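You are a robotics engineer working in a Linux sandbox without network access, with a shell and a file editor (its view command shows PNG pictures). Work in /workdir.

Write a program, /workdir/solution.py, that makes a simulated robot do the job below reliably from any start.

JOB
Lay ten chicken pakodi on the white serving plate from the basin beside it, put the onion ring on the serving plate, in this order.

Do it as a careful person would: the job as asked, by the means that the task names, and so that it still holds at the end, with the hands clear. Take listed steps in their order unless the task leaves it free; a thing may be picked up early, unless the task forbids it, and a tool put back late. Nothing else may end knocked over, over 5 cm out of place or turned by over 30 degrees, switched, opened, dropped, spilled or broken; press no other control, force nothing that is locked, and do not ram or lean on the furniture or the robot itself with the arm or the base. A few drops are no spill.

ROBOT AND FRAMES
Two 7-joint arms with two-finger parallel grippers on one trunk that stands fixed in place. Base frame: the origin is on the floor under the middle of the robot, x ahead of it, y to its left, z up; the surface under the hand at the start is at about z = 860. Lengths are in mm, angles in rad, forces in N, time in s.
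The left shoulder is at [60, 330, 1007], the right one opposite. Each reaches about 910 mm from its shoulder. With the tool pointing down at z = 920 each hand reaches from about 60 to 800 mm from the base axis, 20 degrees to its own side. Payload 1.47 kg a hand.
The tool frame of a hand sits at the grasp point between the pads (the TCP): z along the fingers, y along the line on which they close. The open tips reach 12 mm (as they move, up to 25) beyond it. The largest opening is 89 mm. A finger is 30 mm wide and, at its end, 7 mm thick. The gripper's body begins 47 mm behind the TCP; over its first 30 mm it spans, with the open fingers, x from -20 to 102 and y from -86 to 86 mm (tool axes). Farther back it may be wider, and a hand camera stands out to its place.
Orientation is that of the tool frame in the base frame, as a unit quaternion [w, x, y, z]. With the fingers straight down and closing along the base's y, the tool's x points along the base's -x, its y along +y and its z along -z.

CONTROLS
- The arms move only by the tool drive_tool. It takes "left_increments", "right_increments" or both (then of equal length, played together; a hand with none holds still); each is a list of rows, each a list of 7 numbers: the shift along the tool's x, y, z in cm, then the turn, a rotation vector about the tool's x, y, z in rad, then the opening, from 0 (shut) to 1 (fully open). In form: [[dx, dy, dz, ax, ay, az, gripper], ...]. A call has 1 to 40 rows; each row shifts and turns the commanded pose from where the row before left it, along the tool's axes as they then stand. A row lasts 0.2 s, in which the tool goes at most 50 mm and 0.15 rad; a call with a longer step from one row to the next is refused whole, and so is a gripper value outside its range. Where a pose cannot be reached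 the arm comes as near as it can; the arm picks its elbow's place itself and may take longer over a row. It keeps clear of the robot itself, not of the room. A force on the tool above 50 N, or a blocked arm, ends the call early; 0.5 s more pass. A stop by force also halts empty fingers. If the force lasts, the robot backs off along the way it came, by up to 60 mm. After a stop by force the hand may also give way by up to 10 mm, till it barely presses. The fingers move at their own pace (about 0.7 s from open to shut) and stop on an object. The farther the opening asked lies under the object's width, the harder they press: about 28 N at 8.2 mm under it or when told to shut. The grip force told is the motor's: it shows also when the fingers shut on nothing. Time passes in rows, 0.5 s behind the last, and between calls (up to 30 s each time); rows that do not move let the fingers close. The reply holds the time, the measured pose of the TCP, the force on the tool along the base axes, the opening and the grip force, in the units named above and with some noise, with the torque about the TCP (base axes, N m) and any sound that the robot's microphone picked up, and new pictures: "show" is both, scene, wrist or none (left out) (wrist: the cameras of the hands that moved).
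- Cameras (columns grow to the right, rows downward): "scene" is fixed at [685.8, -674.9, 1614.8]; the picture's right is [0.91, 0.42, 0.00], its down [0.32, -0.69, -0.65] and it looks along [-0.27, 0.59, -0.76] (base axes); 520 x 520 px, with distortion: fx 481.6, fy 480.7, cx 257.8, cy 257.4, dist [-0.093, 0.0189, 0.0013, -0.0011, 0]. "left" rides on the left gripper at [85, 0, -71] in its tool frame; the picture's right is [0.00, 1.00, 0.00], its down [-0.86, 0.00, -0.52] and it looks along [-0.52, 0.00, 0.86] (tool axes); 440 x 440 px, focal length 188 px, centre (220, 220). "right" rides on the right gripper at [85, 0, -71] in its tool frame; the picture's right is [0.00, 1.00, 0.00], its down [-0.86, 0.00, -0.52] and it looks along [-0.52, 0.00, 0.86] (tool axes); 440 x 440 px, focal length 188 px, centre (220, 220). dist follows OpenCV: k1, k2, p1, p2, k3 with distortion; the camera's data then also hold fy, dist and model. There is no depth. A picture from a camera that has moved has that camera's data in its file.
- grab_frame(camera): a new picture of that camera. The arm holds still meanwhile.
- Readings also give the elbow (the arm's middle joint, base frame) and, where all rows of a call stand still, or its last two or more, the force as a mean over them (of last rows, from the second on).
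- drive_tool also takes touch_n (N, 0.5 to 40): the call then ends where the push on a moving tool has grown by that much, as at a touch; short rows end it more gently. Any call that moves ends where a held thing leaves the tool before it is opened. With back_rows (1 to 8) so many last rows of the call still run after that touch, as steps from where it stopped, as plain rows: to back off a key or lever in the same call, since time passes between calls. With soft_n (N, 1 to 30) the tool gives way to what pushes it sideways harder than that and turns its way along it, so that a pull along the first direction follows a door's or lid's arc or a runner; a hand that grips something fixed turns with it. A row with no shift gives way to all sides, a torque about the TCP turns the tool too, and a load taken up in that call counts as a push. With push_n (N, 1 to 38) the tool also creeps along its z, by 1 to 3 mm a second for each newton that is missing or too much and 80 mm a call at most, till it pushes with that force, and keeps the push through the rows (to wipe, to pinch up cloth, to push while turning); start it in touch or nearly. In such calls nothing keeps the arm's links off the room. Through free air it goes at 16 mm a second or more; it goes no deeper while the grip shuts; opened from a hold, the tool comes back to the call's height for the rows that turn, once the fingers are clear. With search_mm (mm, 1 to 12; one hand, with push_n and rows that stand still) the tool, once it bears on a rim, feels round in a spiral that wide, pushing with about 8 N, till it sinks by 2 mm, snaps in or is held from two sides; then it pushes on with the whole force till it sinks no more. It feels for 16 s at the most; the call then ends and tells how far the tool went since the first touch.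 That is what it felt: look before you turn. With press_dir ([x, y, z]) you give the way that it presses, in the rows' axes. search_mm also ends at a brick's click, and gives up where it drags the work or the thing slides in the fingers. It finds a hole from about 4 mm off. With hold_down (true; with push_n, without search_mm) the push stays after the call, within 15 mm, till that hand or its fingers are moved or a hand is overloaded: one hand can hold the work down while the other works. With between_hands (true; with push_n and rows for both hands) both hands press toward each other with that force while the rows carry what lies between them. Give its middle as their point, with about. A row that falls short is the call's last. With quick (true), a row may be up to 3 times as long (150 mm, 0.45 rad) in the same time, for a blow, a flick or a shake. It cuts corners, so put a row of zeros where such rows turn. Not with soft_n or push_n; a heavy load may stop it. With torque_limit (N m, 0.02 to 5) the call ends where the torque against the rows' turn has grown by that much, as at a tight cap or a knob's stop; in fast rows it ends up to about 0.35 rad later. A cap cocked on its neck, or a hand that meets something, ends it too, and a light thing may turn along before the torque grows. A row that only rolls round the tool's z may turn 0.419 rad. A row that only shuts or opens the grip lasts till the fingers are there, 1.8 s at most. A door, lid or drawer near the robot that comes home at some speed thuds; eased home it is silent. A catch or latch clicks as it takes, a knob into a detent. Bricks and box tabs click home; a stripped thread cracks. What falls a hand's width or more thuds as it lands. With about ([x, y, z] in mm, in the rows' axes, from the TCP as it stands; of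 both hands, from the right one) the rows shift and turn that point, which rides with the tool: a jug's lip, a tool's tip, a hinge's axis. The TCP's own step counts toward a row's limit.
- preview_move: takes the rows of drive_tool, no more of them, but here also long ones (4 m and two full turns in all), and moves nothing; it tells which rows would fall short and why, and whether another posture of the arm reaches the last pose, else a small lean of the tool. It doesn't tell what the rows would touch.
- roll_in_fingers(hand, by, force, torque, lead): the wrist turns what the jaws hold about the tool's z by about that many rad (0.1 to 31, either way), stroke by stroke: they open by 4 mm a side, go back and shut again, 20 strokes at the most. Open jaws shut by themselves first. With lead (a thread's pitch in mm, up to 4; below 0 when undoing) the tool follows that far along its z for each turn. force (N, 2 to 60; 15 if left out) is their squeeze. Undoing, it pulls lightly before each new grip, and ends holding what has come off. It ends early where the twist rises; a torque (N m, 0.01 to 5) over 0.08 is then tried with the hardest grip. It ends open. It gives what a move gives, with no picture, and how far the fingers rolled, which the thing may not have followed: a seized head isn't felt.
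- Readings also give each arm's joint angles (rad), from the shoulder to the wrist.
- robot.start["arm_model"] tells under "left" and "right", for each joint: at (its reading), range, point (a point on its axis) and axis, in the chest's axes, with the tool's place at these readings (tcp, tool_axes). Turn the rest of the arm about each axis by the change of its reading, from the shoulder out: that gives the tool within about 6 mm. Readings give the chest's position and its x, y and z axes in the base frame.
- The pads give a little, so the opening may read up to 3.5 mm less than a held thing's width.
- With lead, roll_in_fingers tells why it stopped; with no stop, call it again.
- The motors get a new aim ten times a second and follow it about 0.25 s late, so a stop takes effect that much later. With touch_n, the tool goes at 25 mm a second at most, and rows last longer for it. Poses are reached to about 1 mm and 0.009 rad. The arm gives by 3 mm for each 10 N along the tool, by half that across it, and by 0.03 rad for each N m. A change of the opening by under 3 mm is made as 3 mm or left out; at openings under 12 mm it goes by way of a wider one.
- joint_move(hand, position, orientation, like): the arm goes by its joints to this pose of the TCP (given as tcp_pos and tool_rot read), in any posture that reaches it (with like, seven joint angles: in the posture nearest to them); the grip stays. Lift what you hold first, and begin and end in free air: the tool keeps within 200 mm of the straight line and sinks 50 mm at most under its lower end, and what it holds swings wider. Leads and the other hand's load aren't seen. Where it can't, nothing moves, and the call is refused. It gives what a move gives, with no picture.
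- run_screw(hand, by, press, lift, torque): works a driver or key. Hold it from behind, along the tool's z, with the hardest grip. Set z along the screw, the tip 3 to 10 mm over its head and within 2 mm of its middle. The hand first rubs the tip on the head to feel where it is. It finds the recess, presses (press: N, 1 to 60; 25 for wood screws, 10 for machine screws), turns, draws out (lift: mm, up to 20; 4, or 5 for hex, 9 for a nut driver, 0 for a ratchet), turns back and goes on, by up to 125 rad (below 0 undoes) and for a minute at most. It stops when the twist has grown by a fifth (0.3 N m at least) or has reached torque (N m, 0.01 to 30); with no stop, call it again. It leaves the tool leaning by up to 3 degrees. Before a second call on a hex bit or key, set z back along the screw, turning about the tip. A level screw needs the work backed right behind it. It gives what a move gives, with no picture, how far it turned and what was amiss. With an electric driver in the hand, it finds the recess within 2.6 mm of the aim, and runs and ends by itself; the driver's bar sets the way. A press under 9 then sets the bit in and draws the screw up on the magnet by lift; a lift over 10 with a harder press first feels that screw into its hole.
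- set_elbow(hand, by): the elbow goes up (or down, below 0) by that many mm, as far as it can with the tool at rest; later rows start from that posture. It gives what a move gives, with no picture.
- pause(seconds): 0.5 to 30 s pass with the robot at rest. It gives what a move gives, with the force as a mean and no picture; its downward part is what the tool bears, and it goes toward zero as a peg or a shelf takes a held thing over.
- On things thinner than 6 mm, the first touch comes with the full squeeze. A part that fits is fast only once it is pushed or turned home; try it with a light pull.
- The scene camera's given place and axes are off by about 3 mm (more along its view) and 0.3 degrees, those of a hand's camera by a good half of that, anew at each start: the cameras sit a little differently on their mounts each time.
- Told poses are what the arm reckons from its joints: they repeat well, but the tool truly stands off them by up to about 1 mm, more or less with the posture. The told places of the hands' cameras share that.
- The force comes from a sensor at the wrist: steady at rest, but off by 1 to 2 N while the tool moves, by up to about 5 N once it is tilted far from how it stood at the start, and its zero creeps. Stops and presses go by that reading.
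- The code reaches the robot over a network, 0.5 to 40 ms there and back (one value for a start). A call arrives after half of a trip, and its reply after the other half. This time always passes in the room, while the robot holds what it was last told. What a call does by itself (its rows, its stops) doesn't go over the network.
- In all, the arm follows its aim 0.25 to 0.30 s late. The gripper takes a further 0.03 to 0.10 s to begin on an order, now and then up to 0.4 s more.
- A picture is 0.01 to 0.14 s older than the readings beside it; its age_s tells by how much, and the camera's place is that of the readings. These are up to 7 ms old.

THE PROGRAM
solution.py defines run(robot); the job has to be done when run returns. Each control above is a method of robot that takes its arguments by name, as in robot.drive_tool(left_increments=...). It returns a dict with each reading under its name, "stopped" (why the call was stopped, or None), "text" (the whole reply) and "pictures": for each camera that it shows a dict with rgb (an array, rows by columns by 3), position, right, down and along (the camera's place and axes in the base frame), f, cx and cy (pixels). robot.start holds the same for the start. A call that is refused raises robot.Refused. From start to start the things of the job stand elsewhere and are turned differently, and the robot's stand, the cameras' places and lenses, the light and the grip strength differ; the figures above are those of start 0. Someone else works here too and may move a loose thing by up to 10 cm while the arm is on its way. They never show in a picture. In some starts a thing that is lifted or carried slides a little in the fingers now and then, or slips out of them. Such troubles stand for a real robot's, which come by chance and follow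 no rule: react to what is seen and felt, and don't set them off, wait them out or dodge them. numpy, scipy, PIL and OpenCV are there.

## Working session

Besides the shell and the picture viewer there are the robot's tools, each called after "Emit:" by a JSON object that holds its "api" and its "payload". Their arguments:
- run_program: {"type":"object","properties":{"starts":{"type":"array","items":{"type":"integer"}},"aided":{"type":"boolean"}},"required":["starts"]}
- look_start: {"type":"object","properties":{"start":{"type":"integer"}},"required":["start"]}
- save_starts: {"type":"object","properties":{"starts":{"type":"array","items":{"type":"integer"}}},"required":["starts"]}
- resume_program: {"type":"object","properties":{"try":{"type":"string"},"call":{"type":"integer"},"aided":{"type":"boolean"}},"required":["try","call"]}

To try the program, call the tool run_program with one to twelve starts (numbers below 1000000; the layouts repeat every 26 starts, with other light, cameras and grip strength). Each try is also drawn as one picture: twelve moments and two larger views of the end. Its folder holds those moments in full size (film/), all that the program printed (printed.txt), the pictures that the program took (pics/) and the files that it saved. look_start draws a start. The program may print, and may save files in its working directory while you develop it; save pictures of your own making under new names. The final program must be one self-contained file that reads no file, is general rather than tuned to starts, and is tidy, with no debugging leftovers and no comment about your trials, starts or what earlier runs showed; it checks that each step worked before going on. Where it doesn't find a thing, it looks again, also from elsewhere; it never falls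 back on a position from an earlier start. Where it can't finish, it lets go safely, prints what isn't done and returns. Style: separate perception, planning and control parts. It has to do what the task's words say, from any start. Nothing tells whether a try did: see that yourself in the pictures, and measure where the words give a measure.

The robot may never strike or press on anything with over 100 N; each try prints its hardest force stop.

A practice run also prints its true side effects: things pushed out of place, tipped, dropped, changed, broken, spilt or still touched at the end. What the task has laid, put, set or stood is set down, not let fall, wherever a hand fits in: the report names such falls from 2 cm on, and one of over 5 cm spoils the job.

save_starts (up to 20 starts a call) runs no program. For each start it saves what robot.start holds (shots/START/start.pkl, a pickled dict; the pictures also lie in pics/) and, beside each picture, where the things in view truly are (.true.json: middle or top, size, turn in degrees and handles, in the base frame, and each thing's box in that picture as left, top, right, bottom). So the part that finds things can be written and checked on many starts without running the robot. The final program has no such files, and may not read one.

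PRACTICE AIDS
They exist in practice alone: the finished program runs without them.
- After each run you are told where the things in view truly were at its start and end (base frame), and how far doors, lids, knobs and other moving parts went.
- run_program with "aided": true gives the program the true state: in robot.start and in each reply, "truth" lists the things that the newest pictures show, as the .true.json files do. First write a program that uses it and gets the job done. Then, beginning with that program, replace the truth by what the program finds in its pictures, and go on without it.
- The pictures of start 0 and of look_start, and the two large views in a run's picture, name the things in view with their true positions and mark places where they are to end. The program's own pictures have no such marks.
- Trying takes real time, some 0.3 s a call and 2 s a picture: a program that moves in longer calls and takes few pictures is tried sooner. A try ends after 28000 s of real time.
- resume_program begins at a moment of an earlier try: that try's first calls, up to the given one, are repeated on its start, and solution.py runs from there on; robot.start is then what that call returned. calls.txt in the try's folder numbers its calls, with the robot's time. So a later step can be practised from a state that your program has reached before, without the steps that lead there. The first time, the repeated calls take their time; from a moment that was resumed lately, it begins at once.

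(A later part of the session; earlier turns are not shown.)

Emit:
{"api": "run_program", "payload": {"starts": [0,1,19], "aided": true}}

```text
start 0: the program crashed; ended at 0 s after 0 calls; force stops 0; side effects: none; picture: runs/011_start0/film.png
truly, at the start (base frame, mm): serving plate middle [612.0, 201.0, 871.0], turned -84.0 degrees; chicken pakodi middle [676.0, -124.0, 877.0], turned 43.0 degrees; chicken pakodi middle [619.0, -43.0, 875.0], turned -157.0 degrees; chicken pakodi middle [567.0, -114.0, 875.0], turned -50.0 degrees; chicken pakodi middle [650.0, -68.0, 876.0], turned 155.0 degrees; chicken pakodi middle [569.0, -48.0, 876.0], turned -117.0 degrees; chicken pakodi middle [621.0, -124.0, 873.0], turned -9.0 degrees; chicken pakodi middle [606.0, -16.0, 885.0], turned -156.0 degrees; chicken pakodi middle [578.0, -148.0, 879.0], turned 1.0 degrees; chicken pakodi middle [654.0, -102.0, 883.0], turned 55.0 degrees; chicken pakodi middle [594.0, -107.0, 875.0], turned 61.0 degrees; chicken pakodi middle [647.0, -157.0, 880.0], turned 21.0 degrees; chicken pakodi middle [673.0, -43.0, 883.0], turned 135.0 degrees; onion ring middle [548.0, -423.0, 887.0], turned -93.0 degrees; pakodi basin middle [619.0, -88.0, 904.0], turned -88.0 degrees; onion slice middle [607.0, -323.0, 882.0], turned -137.0 degrees
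truly, at the end (base frame, mm): serving plate middle [612.0, 201.0, 871.0], turned -84.0 degrees; chicken pakodi middle [676.0, -124.0, 877.0], turned 43.0 degrees; chicken pakodi middle [619.0, -43.0, 875.0], turned -157.0 degrees; chicken pakodi middle [567.0, -114.0, 875.0], turned -50.0 degrees; chicken pakodi middle [650.0, -68.0, 876.0], turned 155.0 degrees; chicken pakodi middle [569.0, -48.0, 876.0], turned -117.0 degrees; chicken pakodi middle [621.0, -124.0, 873.0], turned -9.0 degrees; chicken pakodi middle [606.0, -16.0, 885.0], turned -156.0 degrees; chicken pakodi middle [578.0, -148.0, 879.0], turned 1.0 degrees; chicken pakodi middle [654.0, -102.0, 883.0], turned 55.0 degrees; chicken pakodi middle [594.0, -107.0, 875.0], turned 61.0 degrees; chicken pakodi middle [647.0, -157.0, 880.0], turned 21.0 degrees; chicken pakodi middle [673.0, -43.0, 883.0], turned 135.0 degrees; onion ring middle [548.0, -423.0, 887.0], turned -93.0 degrees; pakodi basin middle [619.0, -88.0, 904.0], turned -88.0 degrees; onion slice middle [607.0, -323.0, 882.0], turned -137.0 degrees
real time 0
Traceback (most recent call last):
  File "solution.py", line 1216, in run
    try: _run(r)
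         ~~~~^^^
  File "solution.py", line 1174, in run
    job = Job(robot)
  File "solution.py", line 1041, in __init__
    self.arms = {side: Arm(robot, side) for side in SHOULDER}
                       ~~~^^^^^^^^^^^^^
  File "solution.py", line 908, in __init__
    self.pose = self.measured(heading(side, robot.start[side + "_tcp_pos"]) + twist)
                              ~~~~~~~^^^^^^^^^^^^^^^^^^^^^^^^^^^^^^^^^^^^^^
  File "solution.py", line 525, in heading
    return heading_of(position[..., :2] - SHOULDER[side][:2])
                      ~~~~~~~~^^^^^^^^^
TypeError: list indices must be integers or slices, not tuple

start 1: the program crashed; ended at 0 s after 0 calls; force stops 0; side effects: none; picture: runs/011_start1/film.png
truly, at the start (base frame, mm): serving plate middle [670.0, 200.0, 871.0], turned -90.0 degrees; chicken pakodi middle [698.0, -115.0, 877.0], turned 43.0 degrees; chicken pakodi middle [641.0, -34.0, 875.0], turned -157.0 degrees; chicken pakodi middle [590.0, -106.0, 875.0], turned -50.0 degrees; chicken pakodi middle [673.0, -60.0, 876.0], turned 155.0 degrees; chicken pakodi middle [592.0, -40.0, 876.0], turned -117.0 degrees; chicken pakodi middle [643.0, -116.0, 873.0], turned -9.0 degrees; chicken pakodi middle [629.0, -8.0, 885.0], turned -156.0 degrees; chicken pakodi middle [601.0, -140.0, 879.0], turned 1.0 degrees; chicken pakodi middle [676.0, -94.0, 883.0], turned 55.0 degrees; chicken pakodi middle [617.0, -99.0, 875.0], turned 61.0 degrees; chicken pakodi middle [669.0, -149.0, 880.0], turned 21.0 degrees; chicken pakodi middle [695.0, -35.0, 883.0], turned 135.0 degrees; onion ring middle [514.0, -416.0, 887.0], turned -87.0 degrees; onion slice middle [562.0, -311.0, 882.0], turned -131.0 degrees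; onion slice middle [586.0, -342.0, 882.0], turned -91.0 degrees
truly, at the end (base frame, mm): serving plate middle [670.0, 200.0, 871.0], turned -90.0 degrees; chicken pakodi middle [698.0, -115.0, 877.0], turned 43.0 degrees; chicken pakodi middle [641.0, -34.0, 875.0], turned -157.0 degrees; chicken pakodi middle [590.0, -106.0, 875.0], turned -50.0 degrees; chicken pakodi middle [673.0, -60.0, 876.0], turned 155.0 degrees; chicken pakodi middle [592.0, -40.0, 876.0], turned -117.0 degrees; chicken pakodi middle [643.0, -116.0, 873.0], turned -9.0 degrees; chicken pakodi middle [629.0, -8.0, 885.0], turned -156.0 degrees; chicken pakodi middle [601.0, -140.0, 879.0], turned 1.0 degrees; chicken pakodi middle [676.0, -94.0, 883.0], turned 55.0 degrees; chicken pakodi middle [617.0, -99.0, 875.0], turned 61.0 degrees; chicken pakodi middle [669.0, -149.0, 880.0], turned 21.0 degrees; chicken pakodi middle [695.0, -35.0, 883.0], turned 135.0 degrees; onion ring middle [514.0, -416.0, 887.0], turned -87.0 degrees; onion slice middle [562.0, -311.0, 882.0], turned -131.0 degrees; onion slice middle [586.0, -342.0, 882.0], turned -91.0 degrees
real time 0
Traceback (most recent call last):
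  File "solution.py", line 1216, in run
    try: _run(r)
         ~~~~^^^
  File "solution.py", line 1174, in run
    job = Job(robot)
  File "solution.py", line 1041, in __init__
    self.arms = {side: Arm(robot, side) for side in SHOULDER}
                       ~~~^^^^^^^^^^^^^
  File "solution.py", line 908, in __init__
    self.pose = self.measured(heading(side, robot.start[side + "_tcp_pos"]) + twist)
                              ~~~~~~~^^^^^^^^^^^^^^^^^^^^^^^^^^^^^^^^^^^^^^
  File "solution.py", line 525, in heading
    return heading_of(position[..., :2] - SHOULDER[side][:2])
                      ~~~~~~~~^^^^^^^^^
TypeError: list indices must be integers or slices, not tuple

start 19: the program crashed; ended at 0 s after 0 calls; force stops 0; side effects: none; picture: runs/011_start19/film.png
truly, at the start (base frame, mm): serving plate middle [619.0, 392.0, 871.0], turned -92.0 degrees; chicken pakodi middle [655.0, 73.0, 877.0], turned 45.0 degrees; chicken pakodi middle [595.0, 152.0, 875.0], turned -154.0 degrees; chicken pakodi middle [546.0, 78.0, 875.0], turned -47.0 degrees; chicken pakodi middle [627.0, 128.0, 876.0], turned 158.0 degrees; chicken pakodi middle [545.0, 144.0, 876.0], turned -115.0 degrees; chicken pakodi middle [600.0, 71.0, 873.0], turned -6.0 degrees; chicken pakodi middle [581.0, 178.0, 885.0], turned -154.0 degrees; chicken pakodi middle [558.0, 45.0, 879.0], turned 3.0 degrees; chicken pakodi middle [632.0, 94.0, 883.0], turned 58.0 degrees; chicken pakodi middle [573.0, 87.0, 875.0], turned 63.0 degrees; chicken pakodi middle [627.0, 39.0, 880.0], turned 23.0 degrees; chicken pakodi middle [648.0, 153.0, 883.0], turned 137.0 degrees; onion ring middle [487.0, -233.0, 887.0], turned -90.0 degrees; onion slice middle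 [540.0, -130.0, 882.0], turned -134.0 degrees; onion slice middle [563.0, -163.0, 882.0], turned -94.0 degrees
truly, at the end (base frame, mm): serving plate middle [619.0, 392.0, 871.0], turned -92.0 degrees; chicken pakodi middle [655.0, 73.0, 877.0], turned 45.0 degrees; chicken pakodi middle [595.0, 152.0, 875.0], turned -154.0 degrees; chicken pakodi middle [546.0, 78.0, 875.0], turned -47.0 degrees; chicken pakodi middle [627.0, 128.0, 876.0], turned 158.0 degrees; chicken pakodi middle [545.0, 144.0, 876.0], turned -115.0 degrees; chicken pakodi middle [600.0, 71.0, 873.0], turned -6.0 degrees; chicken pakodi middle [581.0, 178.0, 885.0], turned -154.0 degrees; chicken pakodi middle [558.0, 45.0, 879.0], turned 3.0 degrees; chicken pakodi middle [632.0, 94.0, 883.0], turned 58.0 degrees; chicken pakodi middle [573.0, 87.0, 875.0], turned 63.0 degrees; chicken pakodi middle [627.0, 39.0, 880.0], turned 23.0 degrees; chicken pakodi middle [648.0, 153.0, 883.0], turned 137.0 degrees; onion ring middle [487.0, -233.0, 887.0], turned -90.0 degrees; onion slice middle [540.0, -130.0, 882.0], turned -134.0 degrees; onion slice middle [563.0, -163.0, 882.0], turned -94.0 degrees
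real time 0
Traceback (most recent call last):
  File "solution.py", line 1216, in run
    try: _run(r)
         ~~~~^^^
  File "solution.py", line 1174, in run
    job = Job(robot)
  File "solution.py", line 1041, in __init__
    self.arms = {side: Arm(robot, side) for side in SHOULDER}
                       ~~~^^^^^^^^^^^^^
  File "solution.py", line 908, in __init__
    self.pose = self.measured(heading(side, robot.start[side + "_tcp_pos"]) + twist)
                              ~~~~~~~^^^^^^^^^^^^^^^^^^^^^^^^^^^^^^^^^^^^^^
  File "solution.py", line 525, in heading
    return heading_of(position[..., :2] - SHOULDER[side][:2])
                      ~~~~~~~~^^^^^^^^^
TypeError: list indices must be integers or slices, not tuple
```

```bash
cd /workdir && ls -la . dev dev/src runs && wc -l dev/src/*.py && cat dev/build.sh && cat dev/rec.py
```

```text
.:
total 84
drwxr-xr-x  7 agent agent  4096 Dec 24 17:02 .
drwxr-xr-x 22 root  root   4096 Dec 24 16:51 ..
drwxr-xr-x  3 agent agent  4096 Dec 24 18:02 dev
drwxr-xr-x  2 agent agent  4096 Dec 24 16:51 pics
drwxr-xr-x 24 agent agent  4096 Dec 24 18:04 runs
drwxr-xr-x 28 agent agent  4096 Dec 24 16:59 shots
-rw-r--r--  1 agent agent 56717 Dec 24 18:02 solution.py
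drwxr-xr-x  3 agent agent  4096 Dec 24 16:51 start0

dev:
total 162704
drwxr-xr-x 3 agent agent      4096 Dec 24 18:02 .
drwxr-xr-x 7 agent agent      4096 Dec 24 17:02 ..
-rw-r--r-- 1 agent agent     54696 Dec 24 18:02 _built.py
-rw-r--r-- 1 agent agent    614783 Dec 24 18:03 a.png
-rw-r--r-- 1 agent agent       120 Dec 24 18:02 build.sh
-rw-r--r-- 1 agent agent 154999122 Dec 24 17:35 cache.pkl
-rw-r--r-- 1 agent agent      1080 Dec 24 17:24 collect.py
-rw-r--r-- 1 agent agent      1893 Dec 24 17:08 head.py
-rw-r--r-- 1 agent agent      3057 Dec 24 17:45 job1.py
-rw-r--r-- 1 agent agent      1377 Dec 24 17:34 lib.py
-rw-r--r-- 1 agent agent   3630947 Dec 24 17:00 m0.png
-rw-r--r-- 1 agent agent   3712276 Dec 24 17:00 m1.png
-rw-r--r-- 1 agent agent   3445376 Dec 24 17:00 m2.png
-rw-r--r-- 1 agent agent       433 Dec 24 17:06 mm.py
-rw-r--r-- 1 agent agent       817 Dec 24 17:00 mont.py
-rw-r--r-- 1 agent agent      2021 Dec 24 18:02 rec.py
drwxr-xr-x 2 agent agent      4096 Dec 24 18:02 src
-rw-r--r-- 1 agent agent      2396 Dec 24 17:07 st.py
-rw-r--r-- 1 agent agent       767 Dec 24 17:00 t1.py
-rw-r--r-- 1 agent agent       686 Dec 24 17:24 t10.py
-rw-r--r-- 1 agent agent       643 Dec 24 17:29 t11.py
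-rw-r--r-- 1 agent agent       768 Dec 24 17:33 t12.py
-rw-r--r-- 1 agent agent       437 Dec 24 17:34 t13.py
-rw-r--r-- 1 agent agent      1293 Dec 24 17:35 t14.py
-rw-r--r-- 1 agent agent      1533 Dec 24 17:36 t15.py
-rw-r--r-- 1 agent agent      1427 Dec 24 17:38 t16.py
-rw-r--r-- 1 agent agent      2471 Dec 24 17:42 t17.py
-rw-r--r-- 1 agent agent      1125 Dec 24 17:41 t18.py
-rw-r--r-- 1 agent agent      1492 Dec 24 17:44 t19.py
-rw-r--r-- 1 agent agent       323 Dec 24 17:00 t2.py
-rw-r--r-- 1 agent agent       510 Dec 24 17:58 t20.py
-rw-r--r-- 1 agent agent      1829 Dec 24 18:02 t21.py
-rw-r--r-- 1 agent agent       433 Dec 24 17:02 t3.py
-rw-r--r-- 1 agent agent       579 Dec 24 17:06 t4.py
-rw-r--r-- 1 agent agent      1217 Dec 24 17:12 t5.py
-rw-r--r-- 1 agent agent       281 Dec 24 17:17 t6.py
-rw-r--r-- 1 agent agent      1538 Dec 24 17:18 t7.py
-rw-r--r-- 1 agent agent       909 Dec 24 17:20 t8.py
-rw-r--r-- 1 agent agent       821 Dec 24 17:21 t9.py

dev/src:
total 88
drwxr-xr-x 2 agent agent 4096 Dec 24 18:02 .
drwxr-xr-x 3 agent agent 4096 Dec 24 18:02 ..
-rw-r--r-- 1 agent agent 8793 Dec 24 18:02 1_models.py
-rw-r--r-- 1 agent agent 9499 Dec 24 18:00 2a_round.py
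-rw-r--r-- 1 agent agent 4987 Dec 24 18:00 2b_pile.py
-rw-r--r-- 1 agent agent 1490 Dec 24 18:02 3a_reach.py
-rw-r--r-- 1 agent agent 9177 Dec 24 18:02 3b_grasp.py
-rw-r--r-- 1 agent agent 3508 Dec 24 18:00 3c_place.py
-rw-r--r-- 1 agent agent 4577 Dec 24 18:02 3d_rake.py
-rw-r--r-- 1 agent agent 4342 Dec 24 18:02 4_control.py
-rw-r--r-- 1 agent agent 1683 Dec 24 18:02 4b_skills.py
-rw-r--r-- 1 agent agent 6640 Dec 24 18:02 5_job.py

runs:
total 96
drwxr-xr-x 24 agent agent 4096 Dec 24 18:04 .
drwxr-xr-x  7 agent agent 4096 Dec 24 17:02 ..
drwxr-xr-x  4 agent agent 4096 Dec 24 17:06 003_start0
drwxr-xr-x  4 agent agent 4096 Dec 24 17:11 004_start0
drwxr-xr-x  4 agent agent 4096 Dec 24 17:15 005_start5
drwxr-xr-x  4 agent agent 4096 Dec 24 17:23 006_start1
drwxr-xr-x  4 agent agent 4096 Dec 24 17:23 006_start10
drwxr-xr-x  4 agent agent 4096 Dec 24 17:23 006_start12
drwxr-xr-x  4 agent agent 4096 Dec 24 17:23 006_start19
drwxr-xr-x  4 agent agent 4096 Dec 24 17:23 006_start2
drwxr-xr-x  4 agent agent 4096 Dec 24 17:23 006_start21
drwxr-xr-x  4 agent agent 4096 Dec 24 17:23 006_start22
drwxr-xr-x  4 agent agent 4096 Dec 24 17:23 006_start24
drwxr-xr-x  4 agent agent 4096 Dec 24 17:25 007_start1
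drwxr-xr-x  4 agent agent 4096 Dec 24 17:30 008_start1
drwxr-xr-x  4 agent agent 4096 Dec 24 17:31 009_start12
drwxr-xr-x  4 agent agent 4096 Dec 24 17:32 009_start19
drwxr-xr-x  4 agent agent 4096 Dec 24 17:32 009_start2
drwxr-xr-x  4 agent agent 4096 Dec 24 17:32 009_start22
drwxr-xr-x  4 agent agent 4096 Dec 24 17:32 009_start24
drwxr-xr-x  4 agent agent 4096 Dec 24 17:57 010_start19
drwxr-xr-x  4 agent agent 4096 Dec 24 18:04 011_start0
drwxr-xr-x  4 agent agent 4096 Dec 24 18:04 011_start1
drwxr-xr-x  4 agent agent 4096 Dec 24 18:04 011_start19
  233 dev/src/1_models.py
  184 dev/src/2a_round.py
  102 dev/src/2b_pile.py
   43 dev/src/3a_reach.py
  185 dev/src/3b_grasp.py
   61 dev/src/3c_place.py
   78 dev/src/3d_rake.py
   97 dev/src/4_control.py
   45 dev/src/4b_skills.py
  149 dev/src/5_job.py
 1177 total
cd /workdir; cat dev/src/*.py $1 dev/rec.py > solution.py; python -c "import ast;ast.parse(open('solution.py').read())"


# ---- development only: record everything ----
import pickle as _pk, time as _tm
_LOG=[]; _OUT=open('trace.txt','w')
def _say(*a):
    print('[%d]'%len(_LOG),*a,file=_OUT,flush=True)
class _Rec:
    def __init__(s, robot):
        s.r=robot; s.start=robot.start; s.Refused=robot.Refused; _LOG.append(('start',{},robot.start))
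    def __getattr__(s, name):
        f=getattr(s.r,name)
        def g(**kw):
            out=f(**kw); _LOG.append((name,kw,out))
            st=out.get('stopped')
            if st and 'as much as was asked' not in st: _say('    !!',st[:75],out.get('left_tcp_pos'))
            if name=='set_elbow': _say('    elbow',kw['hand'],round(kw['by']),out[kw['hand']+'_elbow'])
            return out
        return g
def _wrap(name,fmt):
    f=globals()[name]
    def g(*a,**k):
        r=f(*a,**k); _say(fmt(r,*a)); return r
    globals()[name]=g
def _pl(r): return 'none' if r is None else '%s score %.1f open %.0f lean %s'%(r.piece.centre.round(),r.score,r.opening,r.pose.lean.round(2))
_wrap('find_pieces',lambda r,v,d,*a:'%s %s n=%d area %d'%({BASIN:'basin',PLATE:'PLATE'}.get(d.outline,'other'),d.base[:2].round(1),len(r),sum(len(p.surface) for p in r)))
_wrap('plan_grasp',lambda r,*a:'  grasp '+_pl(r)+('' if r is None else ' w %.0f at %s'%(r.width,(r.pose.to_tool(r.piece.centre)-(0,0,tip_length(r.width))).round())))
_wrap('plan_rake',lambda r,*a:'  rake '+_pl(r)+('' if r is None else ' by %s'%(r.path[-1].position-r.pose.position).round()))
_wrap('enter',lambda r,arm,p:'    enter %s %.1f'%(r,p.to_tool(arm.pose.position)[2]))
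_wrap('take',lambda r,arm,g:'    take %s w %.1f'%(r,arm.width))
_wrap('set_down',lambda r,arm,p:'    set_down %s dz %.1f'%(r,(arm.pose.backed(-APPROACH).position-p.position)[2]))
_print=print
def print(*a,**k):
    if 'file' in k: return _print(*a,**k)
    _print(*a); _say('PRINT',*a)
_run=run
def run(robot):
    r=_Rec(robot); t=_tm.time()
    try: _run(r)
    finally:
        _pk.dump(_LOG,open('log.pkl','wb')); _print('real time %.0f'%(_tm.time()-t))
```

```bash
cd /workdir && cat dev/src/1_models.py dev/src/2a_round.py
```

```text
"""Lay ten pakodi from the basin on the serving plate, then the onion ring.

The file has five parts: models of the things and of the hand, perception,
planning, control and the job itself. Lengths are in mm, angles in rad, and
places are in the base frame unless a name says otherwise.
"""
from dataclasses import dataclass, replace
from functools import cached_property
from itertools import product
from operator import itemgetter

import cv2
import numpy as np
from scipy import ndimage
from scipy.spatial import ConvexHull, cKDTree
from scipy.spatial.transform import Rotation

# ----------------------------------------------------------------------------
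# Models
# ----------------------------------------------------------------------------

PORTION = 10
COUNTER_Z = 860.0
UP = np.array([0.0, 0.0, 1.0])

RING_RADIUS, RING_HEIGHT = 22.5, 15.0
BOARD_Z = COUNTER_Z + 20.0
SMALLEST_PIECE = 200


@dataclass(frozen=True)
class Outline:
    """Concentric edges of a round thing: (height over its base, radius, sign).

    The sign is +1 where the picture gets lighter outwards, -1 where darker.
    """
    edges: tuple
    tolerance: float


BASIN = Outline(((32.7, 100.3, 1), (32.7, 104.7, -1), (60.7, 113.3, 1), (60.7, 117.7, -1),
                 (88.0, 139.6, -1)), 1.2)
BASIN_RIM = Outline(BASIN.edges[-1:], 2.5)
PLATE = Outline(((21, 111.3, -1),), 2.6)
RING = Outline(((15, 13.0, 1), (15, 20.3, -1)), 1.3)

SHOULDER = {"left": np.array([60.0, 330.0, 1007.0]), "right": np.array([60.0, -330.0, 1007.0])}
WRIST_REACH, WRIST_BEHIND, WRIST_ASIDE = 632.0, 247.0, 76.0
MAX_TWIST, ELBOW_Z = 2.2, 1260.0
APPROACH, TRAVEL_Z = 60.0, COUNTER_Z + 145.0
FULL_OPENING, RELEASE = 88.9, 9.0
PAD_HALF_WIDTH, PAD_THICKNESS, RIB_HALF_WIDTH, RIB_THICKNESS, RIB_START = 16.0, 7.0, 8.0, 14.0, 10.0
CAMERA_IN_TOOL = np.array([85.0, 0.0, -71.0])


def box(xs, ys, zs):
    return np.array(list(product(xs, ys, zs)), float)


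def tip_length(opening):
    """How far the fingertips reach beyond the TCP; they swing on 55 mm links."""
    return np.sqrt(55.0 ** 2 - (opening / 2 - 9.0) ** 2) - 30.0


def finger_parts():
    """Convex parts of one finger, from the middle of its pad's tip; y points outwards."""
    return [box((-PAD_HALF_WIDTH, PAD_HALF_WIDTH), (0, PAD_THICKNESS), (0, -40)),
            box((-RIB_HALF_WIDTH, RIB_HALF_WIDTH), (0, RIB_THICKNESS), (-RIB_START, -40)),
            np.array([(x, y, z) for x in (-14, 14) for y, z in ((4, -40), (19, -40), (4, -55))]
                     + [(x, y, z) for x in (-8, 8) for y, z in ((34, -57), (50, -76), (20, -80))], float)]


BODY_PARTS = [np.vstack([box(xs, (-52, 52), (z,)) for xs, z in (((-22, 30), -47), ((-28, 33), -80), ((-38, 38), -140))]),
              box((-58, -33), (-22, 22), (-83, -123))]
CAMERA_HOUSING = np.array([(x, y, z) for y in (-14, 14) for x, z in ((74, -80), (100, -63), (113, -85))], float)


def hand_parts(opening):
    """Convex parts of the hand in the tool frame, without the camera."""
    tip = np.array([0.0, opening / 2, tip_length(opening)])
    return [(part + tip) * (1, side, 1) for part in finger_parts() for side in (1, -1)] + BODY_PARTS


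def turn_about_up(angle):
    return Rotation.from_rotvec(np.multiply.outer(angle, UP)).as_matrix()


def tool_axes(yaw, lean):
    """Tool axes (columns) for a hand turned by yaw whose fingers lean towards `lean`."""
    lean = np.asarray(lean, float)
    tilt = np.stack([lean[..., 1], -lean[..., 0], np.zeros_like(lean[..., 0])], -1)
    return Rotation.from_rotvec(tilt).as_matrix() @ turn_about_up(yaw) @ np.diag([1.0, -1.0, -1.0])


def direction(angle):
    return np.stack([np.cos(angle), np.sin(angle)], -1)


def heading_of(vector):
    return np.arctan2(vector[..., 1], vector[..., 0])


def wrap(angle):
    return (angle + np.pi) % (2 * np.pi) - np.pi


def at_height(xy, z):
    return np.array([xy[0], xy[1], z], float)


def level_grid(centre, half, z, step):
    """A square of points at height z, indexed [x, y]."""
    offsets = np.arange(-half, half + step / 2, step)
    x, y = np.meshgrid(centre[0] + offsets, centre[1] + offsets, indexing="ij")
    return np.dstack([x, y, np.full_like(x, z)])


@dataclass(frozen=True)
class Pose:
    """A hand's pose. Yaw is where its camera side faces; lean is a level vector in rad."""
    position: np.ndarray
    yaw: float
    lean: np.ndarray

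    @classmethod
    def from_axes(cls, position, axes, near_yaw):
        level = axes[:2, 2]
        size = np.linalg.norm(level)
        lean = level * np.arctan2(size, -axes[2, 2]) / max(size, 1e-9)
        turn = tool_axes(0.0, lean).T @ axes
        yaw = -np.arctan2(turn[1, 0], turn[0, 0])
        return cls(np.array(position, float), near_yaw + wrap(yaw - near_yaw), lean)

    @property
    def axes(self):
        return tool_axes(self.yaw, self.lean)

    def to_base(self, points):
        return self.position + points @ self.axes.T

    def to_tool(self, points):
        return (points - self.position) @ self.axes

    def shifted(self, shift):
        return replace(self, position=self.position + shift)

    def backed(self, distance):
        return self.shifted(-distance * self.axes[:, 2])

    def towards(self, other, share):
        return Pose(self.position + share * (other.position - self.position),
                    self.yaw + share * (other.yaw - self.yaw),
                    self.lean + share * (other.lean - self.lean))


@dataclass(frozen=True)
class Dish:
    """A round dish on the counter: a flat floor, then a straight slope up to the rim."""
    outline: Outline
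    base: np.ndarray
    floor: float
    floor_radius: float
    slope: float
    rim: float
    radius: float
    pile_radius: float
    lay_radius: float

    @classmethod
    def basin(cls, base):
        return cls(BASIN, at_height(base, COUNTER_Z), COUNTER_Z + 2.5, 82.0, 2.0, COUNTER_Z + 88.0, 140.0, 100.0, 55.0)

    @classmethod
    def plate(cls, base):
        return cls(PLATE, at_height(base, COUNTER_Z), COUNTER_Z + 4.5, 58.0, 0.33, COUNTER_Z + 22.0, 112.0, 108.0, 72.0)

    @classmethod
    def level(cls, base):
        """A patch of a level top, such as the chopping board's."""
        return cls(None, base, base[2], 90.0, 0.0, base[2], 90.0, 90.0, 0.0)

    def distance(self, points):
        return np.linalg.norm(points[..., :2] - self.base[:2], axis=-1)

    def height(self, points):
        """The height of the dish's inside under the points."""
        return np.minimum(self.floor + self.slope * np.maximum(self.distance(points) - self.floor_radius, 0), self.rim)

    def clearance(self, points):
        distance, z = self.distance(points), points[..., 2]
        side = (z - self.floor - self.slope * (distance - self.floor_radius)) / np.hypot(1.0, self.slope)
        return np.maximum(np.minimum(side, z - self.floor), np.maximum(z - self.rim, distance - self.radius))

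    def shows_inside(self, eye, points):
        """Whether the lines of sight from `eye` through the points pass within the rim."""
        at_rim = eye + (points - eye) * (self.rim - eye[2]) / (points[..., 2:] - eye[2])
        return (self.distance(at_rim) < self.radius - 3.0) & (self.distance(points) < self.pile_radius + 17.0)


@dataclass(frozen=True, eq=False)
class Piece:
    """A loose thing as a convex body. `surface` is what was seen of it; `body` is about `centre`."""
    surface: np.ndarray
    centre: np.ndarray
    body: np.ndarray

    @classmethod
    def from_surface(cls, surface, floor):
        """A lump whose underside mirrors its upper side."""
        top = np.percentile(surface[:, 2], 97)
        centre = at_height(surface.mean(0), max((top + floor) / 2, top - 22.0))
        upper = np.column_stack([surface[:, :2], np.clip(surface[:, 2], centre[2] + 1.0, top + 2.0)]) - centre
        body = np.vstack([upper, upper * (1, 1, -1)])
        return cls(surface, centre, body[ConvexHull(body, qhull_options="QJ").vertices])

    @classmethod
    def ring(cls, base):
        spokes = direction(np.arange(48) * np.pi / 24)
        body = np.array([(*RING_RADIUS * spoke, z) for spoke in spokes for z in (-RING_HEIGHT / 2, RING_HEIGHT / 2)])
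        centre = base + RING_HEIGHT / 2 * UP
        return cls(centre + body[1::2], centre, body)

    @cached_property
    def cover(self):
        """Points 1 mm apart on the upper side of the convex body."""
        faces = ConvexHull(self.body, qhull_options="QJ").equations
        upper, others = faces[faces[:, 2] > 0.05], faces[faces[:, 2] <= 0.05]
        points = level_grid((0, 0), np.ceil(abs(self.body).max()), 0.0, 1.0).reshape(-1, 3)
        points = points[(points @ others[:, :3].T + others[:, 3]).max(1) < 0]
        points[:, 2] = (-(points @ upper[:, :3].T + upper[:, 3]) / upper[:, 2]).min(1)
        return self.centre + points[points[:, 2] > 0]


# ----------------------------------------------------------------------------
# Perception
# ----------------------------------------------------------------------------

class View:
    """One picture with its camera. `clear` is 0 where the hand or its load is in the way."""

    def __init__(self, picture, pose=None, parts=(), mount_error=np.zeros(3)):
        self.rgb = picture["rgb"].astype(np.float32)
        self.pose = pose
        self.position = np.array(picture["position"], float)
        self.axes = np.column_stack([picture["right"], picture["down"], picture["along"]])
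        self.focal = np.array([picture["f"], picture.get("fy", picture["f"])], float)
        self.centre = np.array([picture["cx"], picture["cy"]], float) - 0.5
        self.distortion = picture.get("dist")
        self.light = np.log(self.rgb[..., 1:].mean(-1) + 10)
        if pose is not None:
            self.position = self.position + pose.axes @ mount_error
        hidden = np.zeros(self.light.shape, np.uint8)
        for part in parts:
            corners = pose.to_base(part)
            corners = corners[(corners - self.position) @ self.axes[:, 2] > 5.0]
            if len(corners) > 2:
                cv2.fillConvexPoly(hidden, cv2.convexHull(self.project(corners).astype(np.int32)), 1)
        self.clear = 1.0 - cv2.dilate(hidden, np.ones((9, 9), np.uint8)).astype(np.float32)

    def project(self, points):
        local = (points - self.position) @ self.axes
        flat = local[..., :2] / np.maximum(local[..., 2:], 1.0)
        if self.distortion is not None:
            k1, k2, p1, p2, k3 = self.distortion
            x, y = np.clip(flat[..., 0], -1.3, 1.3), np.clip(flat[..., 1], -1.3, 1.3)
            r2 = x * x + y * y
            gain = 1 + r2 * (k1 + r2 * (k2 + r2 * k3))
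            flat = np.stack([x * gain + 2 * p1 * x * y + p2 * (r2 + 2 * x * x),
                             y * gain + 2 * p2 * x * y + p1 * (r2 + 2 * y * y)], -1)
        return (flat * self.focal + self.centre).astype(np.float32)

    def rays(self, pixels):
        flat = (pixels - self.centre) / self.focal
        if self.distortion is not None:
            flat = cv2.undistortPoints(flat.reshape(-1, 1, 2), np.eye(3),
                                       np.array(self.distortion, float)).reshape(flat.shape)
        return np.concatenate([flat, np.ones_like(flat[..., :1])], -1) @ self.axes.T

    def sample(self, image, points):
        """The image's values at a 2-D array of points, and which of them are in sight."""
        pixels = self.project(points)
        values = cv2.remap(image, pixels, None, cv2.INTER_LINEAR, borderMode=cv2.BORDER_REPLICATE)
        return values, cv2.remap(self.clear, pixels, None, cv2.INTER_LINEAR) > 0.99


def circle_points(centre, radii, count):
    """Points on level circles, indexed [radius, angle]."""
    spokes = direction(np.arange(count) * 2 * np.pi / count)
    level = np.multiply.outer(np.asarray(radii, float), spokes)
    return centre + np.concatenate([level, np.zeros_like(level[..., :1])], -1)


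def outline_votes(view, outline, near, half, step=2.0):
    """How well the outline fits, for a grid of places of its base round `near`."""
    margin = int(np.ceil(max(edge[1] for edge in outline.edges) / step)) + 2
    grid = level_grid(near, (round(half / step) + margin) * step, near[2], step)
    offsets = level_grid((0, 0), margin * step, 0, step)[..., :2]
    distance = np.linalg.norm(offsets, axis=-1) + 1e-6
    votes = 0.0
    for height, radius, sign in outline.edges:
        light, seen = view.sample(view.light, grid + height * UP)
        slope = np.dstack(np.gradient(cv2.GaussianBlur(light, (0, 0), 0.7)))
        slope *= (ndimage.binary_erosion(seen) / (np.linalg.norm(slope, axis=-1) + 0.03))[..., None]
        band = np.exp(-0.5 * ((distance - radius) / (0.7 * step)) ** 2)
        kernel = sign * offsets * (band / distance / band.sum())[..., None]
        votes = votes + sum(cv2.filter2D(slope[..., i], -1, kernel[..., i]) for i in (0, 1))
    inner = (slice(margin, -margin),) * 2
    return grid[inner], votes[inner] / len(outline.edges)


def strongest_peaks(grid, votes, count):
    rows, columns = np.nonzero(votes == ndimage.maximum_filter(votes, 9))
    order = np.argsort(-votes[rows, columns])[:count]
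    return grid[rows[order], columns[order]]


def edge_misfits(view, outline, base, search):
    """For each spoke in sight: how far the edge lies outside the outline, and how a shift moves it."""
    steps = np.arange(-search, search + 0.01, 0.4)
    misfits, effects, strengths = [], [], []
    for height, radius, sign in outline.edges:
        centre = base + height * UP
        points = circle_points(centre, radius + steps, 96)
        light, seen = view.sample(view.light, points)
        slope = sign * ndimage.gaussian_filter1d(light, 1.5, axis=0, order=1, mode="nearest") / 0.4
        weights = np.maximum(slope - 0.6 * slope.max(0), 0) * (abs(steps[:, None] - steps[slope.argmax(0)]) < 2)
        spokes = direction(np.arange(96) * 2 * np.pi / 96)
        ray = points[len(steps) // 2] - view.position
        rise = -(spokes * ray[:, :2]).sum(1) / ray[:, 2]
        keep = seen.all(0)
        misfits.append((steps @ weights / (weights.sum(0) + 1e-9))[keep])
        effects.append(np.column_stack([spokes, rise])[keep])
        strengths.append(slope.max(0)[keep])
    return np.concatenate(misfits), np.concatenate(effects), np.concatenate(strengths)


def fit_outline(views, outline, guess, free_height=False):
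    """Refine a round thing's base; also give the share of its visible edges that bear it out."""
    base, free = np.array(guess, float), 3 if free_height else 2
    support = 0.0
    for search in (5.2, 4.0, 4.0, 3.2):
        found = [edge_misfits(view, outline, base, search) for view in views]
        misfit, effect, strength = (np.concatenate(column) for column in zip(*found))
        if len(misfit) < 25:
            return base, 0.0
        sharp = strength > 0.03
        shift = np.zeros(free)
        for _ in range(4):
            weight = sharp / (1 + ((misfit - effect[:, :free] @ shift) / outline.tolerance) ** 2)
            weighted = effect[:, :free].T * weight
            shift = np.linalg.solve(weighted @ effect[:, :free] + 0.05 * np.eye(free), weighted @ misfit)
        base[:free] += shift
        support = np.mean(sharp & (abs(misfit - effect[:, :free] @ shift) < outline.tolerance))
    return base, support


def find_basin(view, near, half, heights=(0.0,)):
    """The basin's base. With several `heights` to start from, its height is fitted as well."""
    fits = []
    for height in heights:
        start = at_height(near, COUNTER_Z + height)
        grid, votes = outline_votes(view, BASIN, start, half)
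        votes += 0.3 * outline_votes(view, BASIN_RIM, start, half)[1]
        fits += [fit_outline([view], BASIN, peak, len(heights) > 1) for peak in strongest_peaks(grid, votes, 3)]
    for base, support in sorted(fits, key=lambda fit: -fit[1]):
        if support > 0.5 or (support > 0.12 and fit_outline([view], BASIN_RIM, base)[1] > 0.68):
            return base
    return None


def is_plain_white(view, base):
    """Whether the disc at `base` is mostly of one light, pale colour, as the plate is."""
    inside, seen = view.sample(view.rgb, circle_points(base + 15 * UP, np.arange(10, 106, 5), 48))
    around, seen_around = view.sample(view.light, circle_points(base + 15 * UP, (122, 128), 48))
    if seen.sum() < 60 or not seen_around.any():
        return False
    light = np.log(inside[seen][:, 1:].mean(-1) + 10)
    pale = inside[seen][light >= np.percentile(light, 50)]
    upper, middle = np.percentile(light, (85, 60))
    return (upper - middle < 0.15 and middle - np.median(around[seen_around]) > 0.25
            and np.median(pale.min(-1) / pale.max(-1).clip(1)) > 0.6)


def find_plate(view, near, half):
    grid, votes = outline_votes(view, PLATE, at_height(near, COUNTER_Z), half)
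    for peak in strongest_peaks(grid, votes, 4):
        base, support = fit_outline([view], PLATE, peak)
        if support > 0.55 and is_plain_white(view, base):
            return base
    return None


def ring_likeness(view, base):
    """How much lighter the ring's cut face is than its hole and its surroundings, nearly all round."""
    light, seen = view.sample(view.light, circle_points(base + RING_HEIGHT * UP, (0, 6, 15, 18, 27), 32))
    face = light[2:4].max(0)
    around = np.minimum(face - light[:2].mean(), face - light[4])[seen.all(0)]
    return np.percentile(around, 15) if len(around) > 20 else 0.0


def find_ring(view, near, half):
    """The likeliest place of the onion ring's base, at the height of `near`."""
    grid, votes = outline_votes(view, RING, near, half)
    fits = [fit_outline([view], RING, peak)[0] for peak in strongest_peaks(grid, votes, 12)]
    best = max(fits, key=lambda base: ring_likeness(view, base))
    return best if ring_likeness(view, best) > 0.2 else None


def mount_error_from(sights):
    """The hand camera's offset in the tool frame, from (view, basin seen) pairs at several yaws."""
    middle = at_height(np.mean([seen for _, seen in sights], 0), COUNTER_Z)
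    rows = [np.column_stack([np.eye(3)[:, :2], -view.pose.axes]) for view, _ in sights]
    values = [seen - middle for _, seen in sights]
    prior = np.diag([0.01, 0.01, 0.2, 0.2, 0.2])
    return np.linalg.lstsq(np.vstack(rows + [prior]), np.concatenate(values + [np.zeros(5)]), rcond=None)[0][2:]
```

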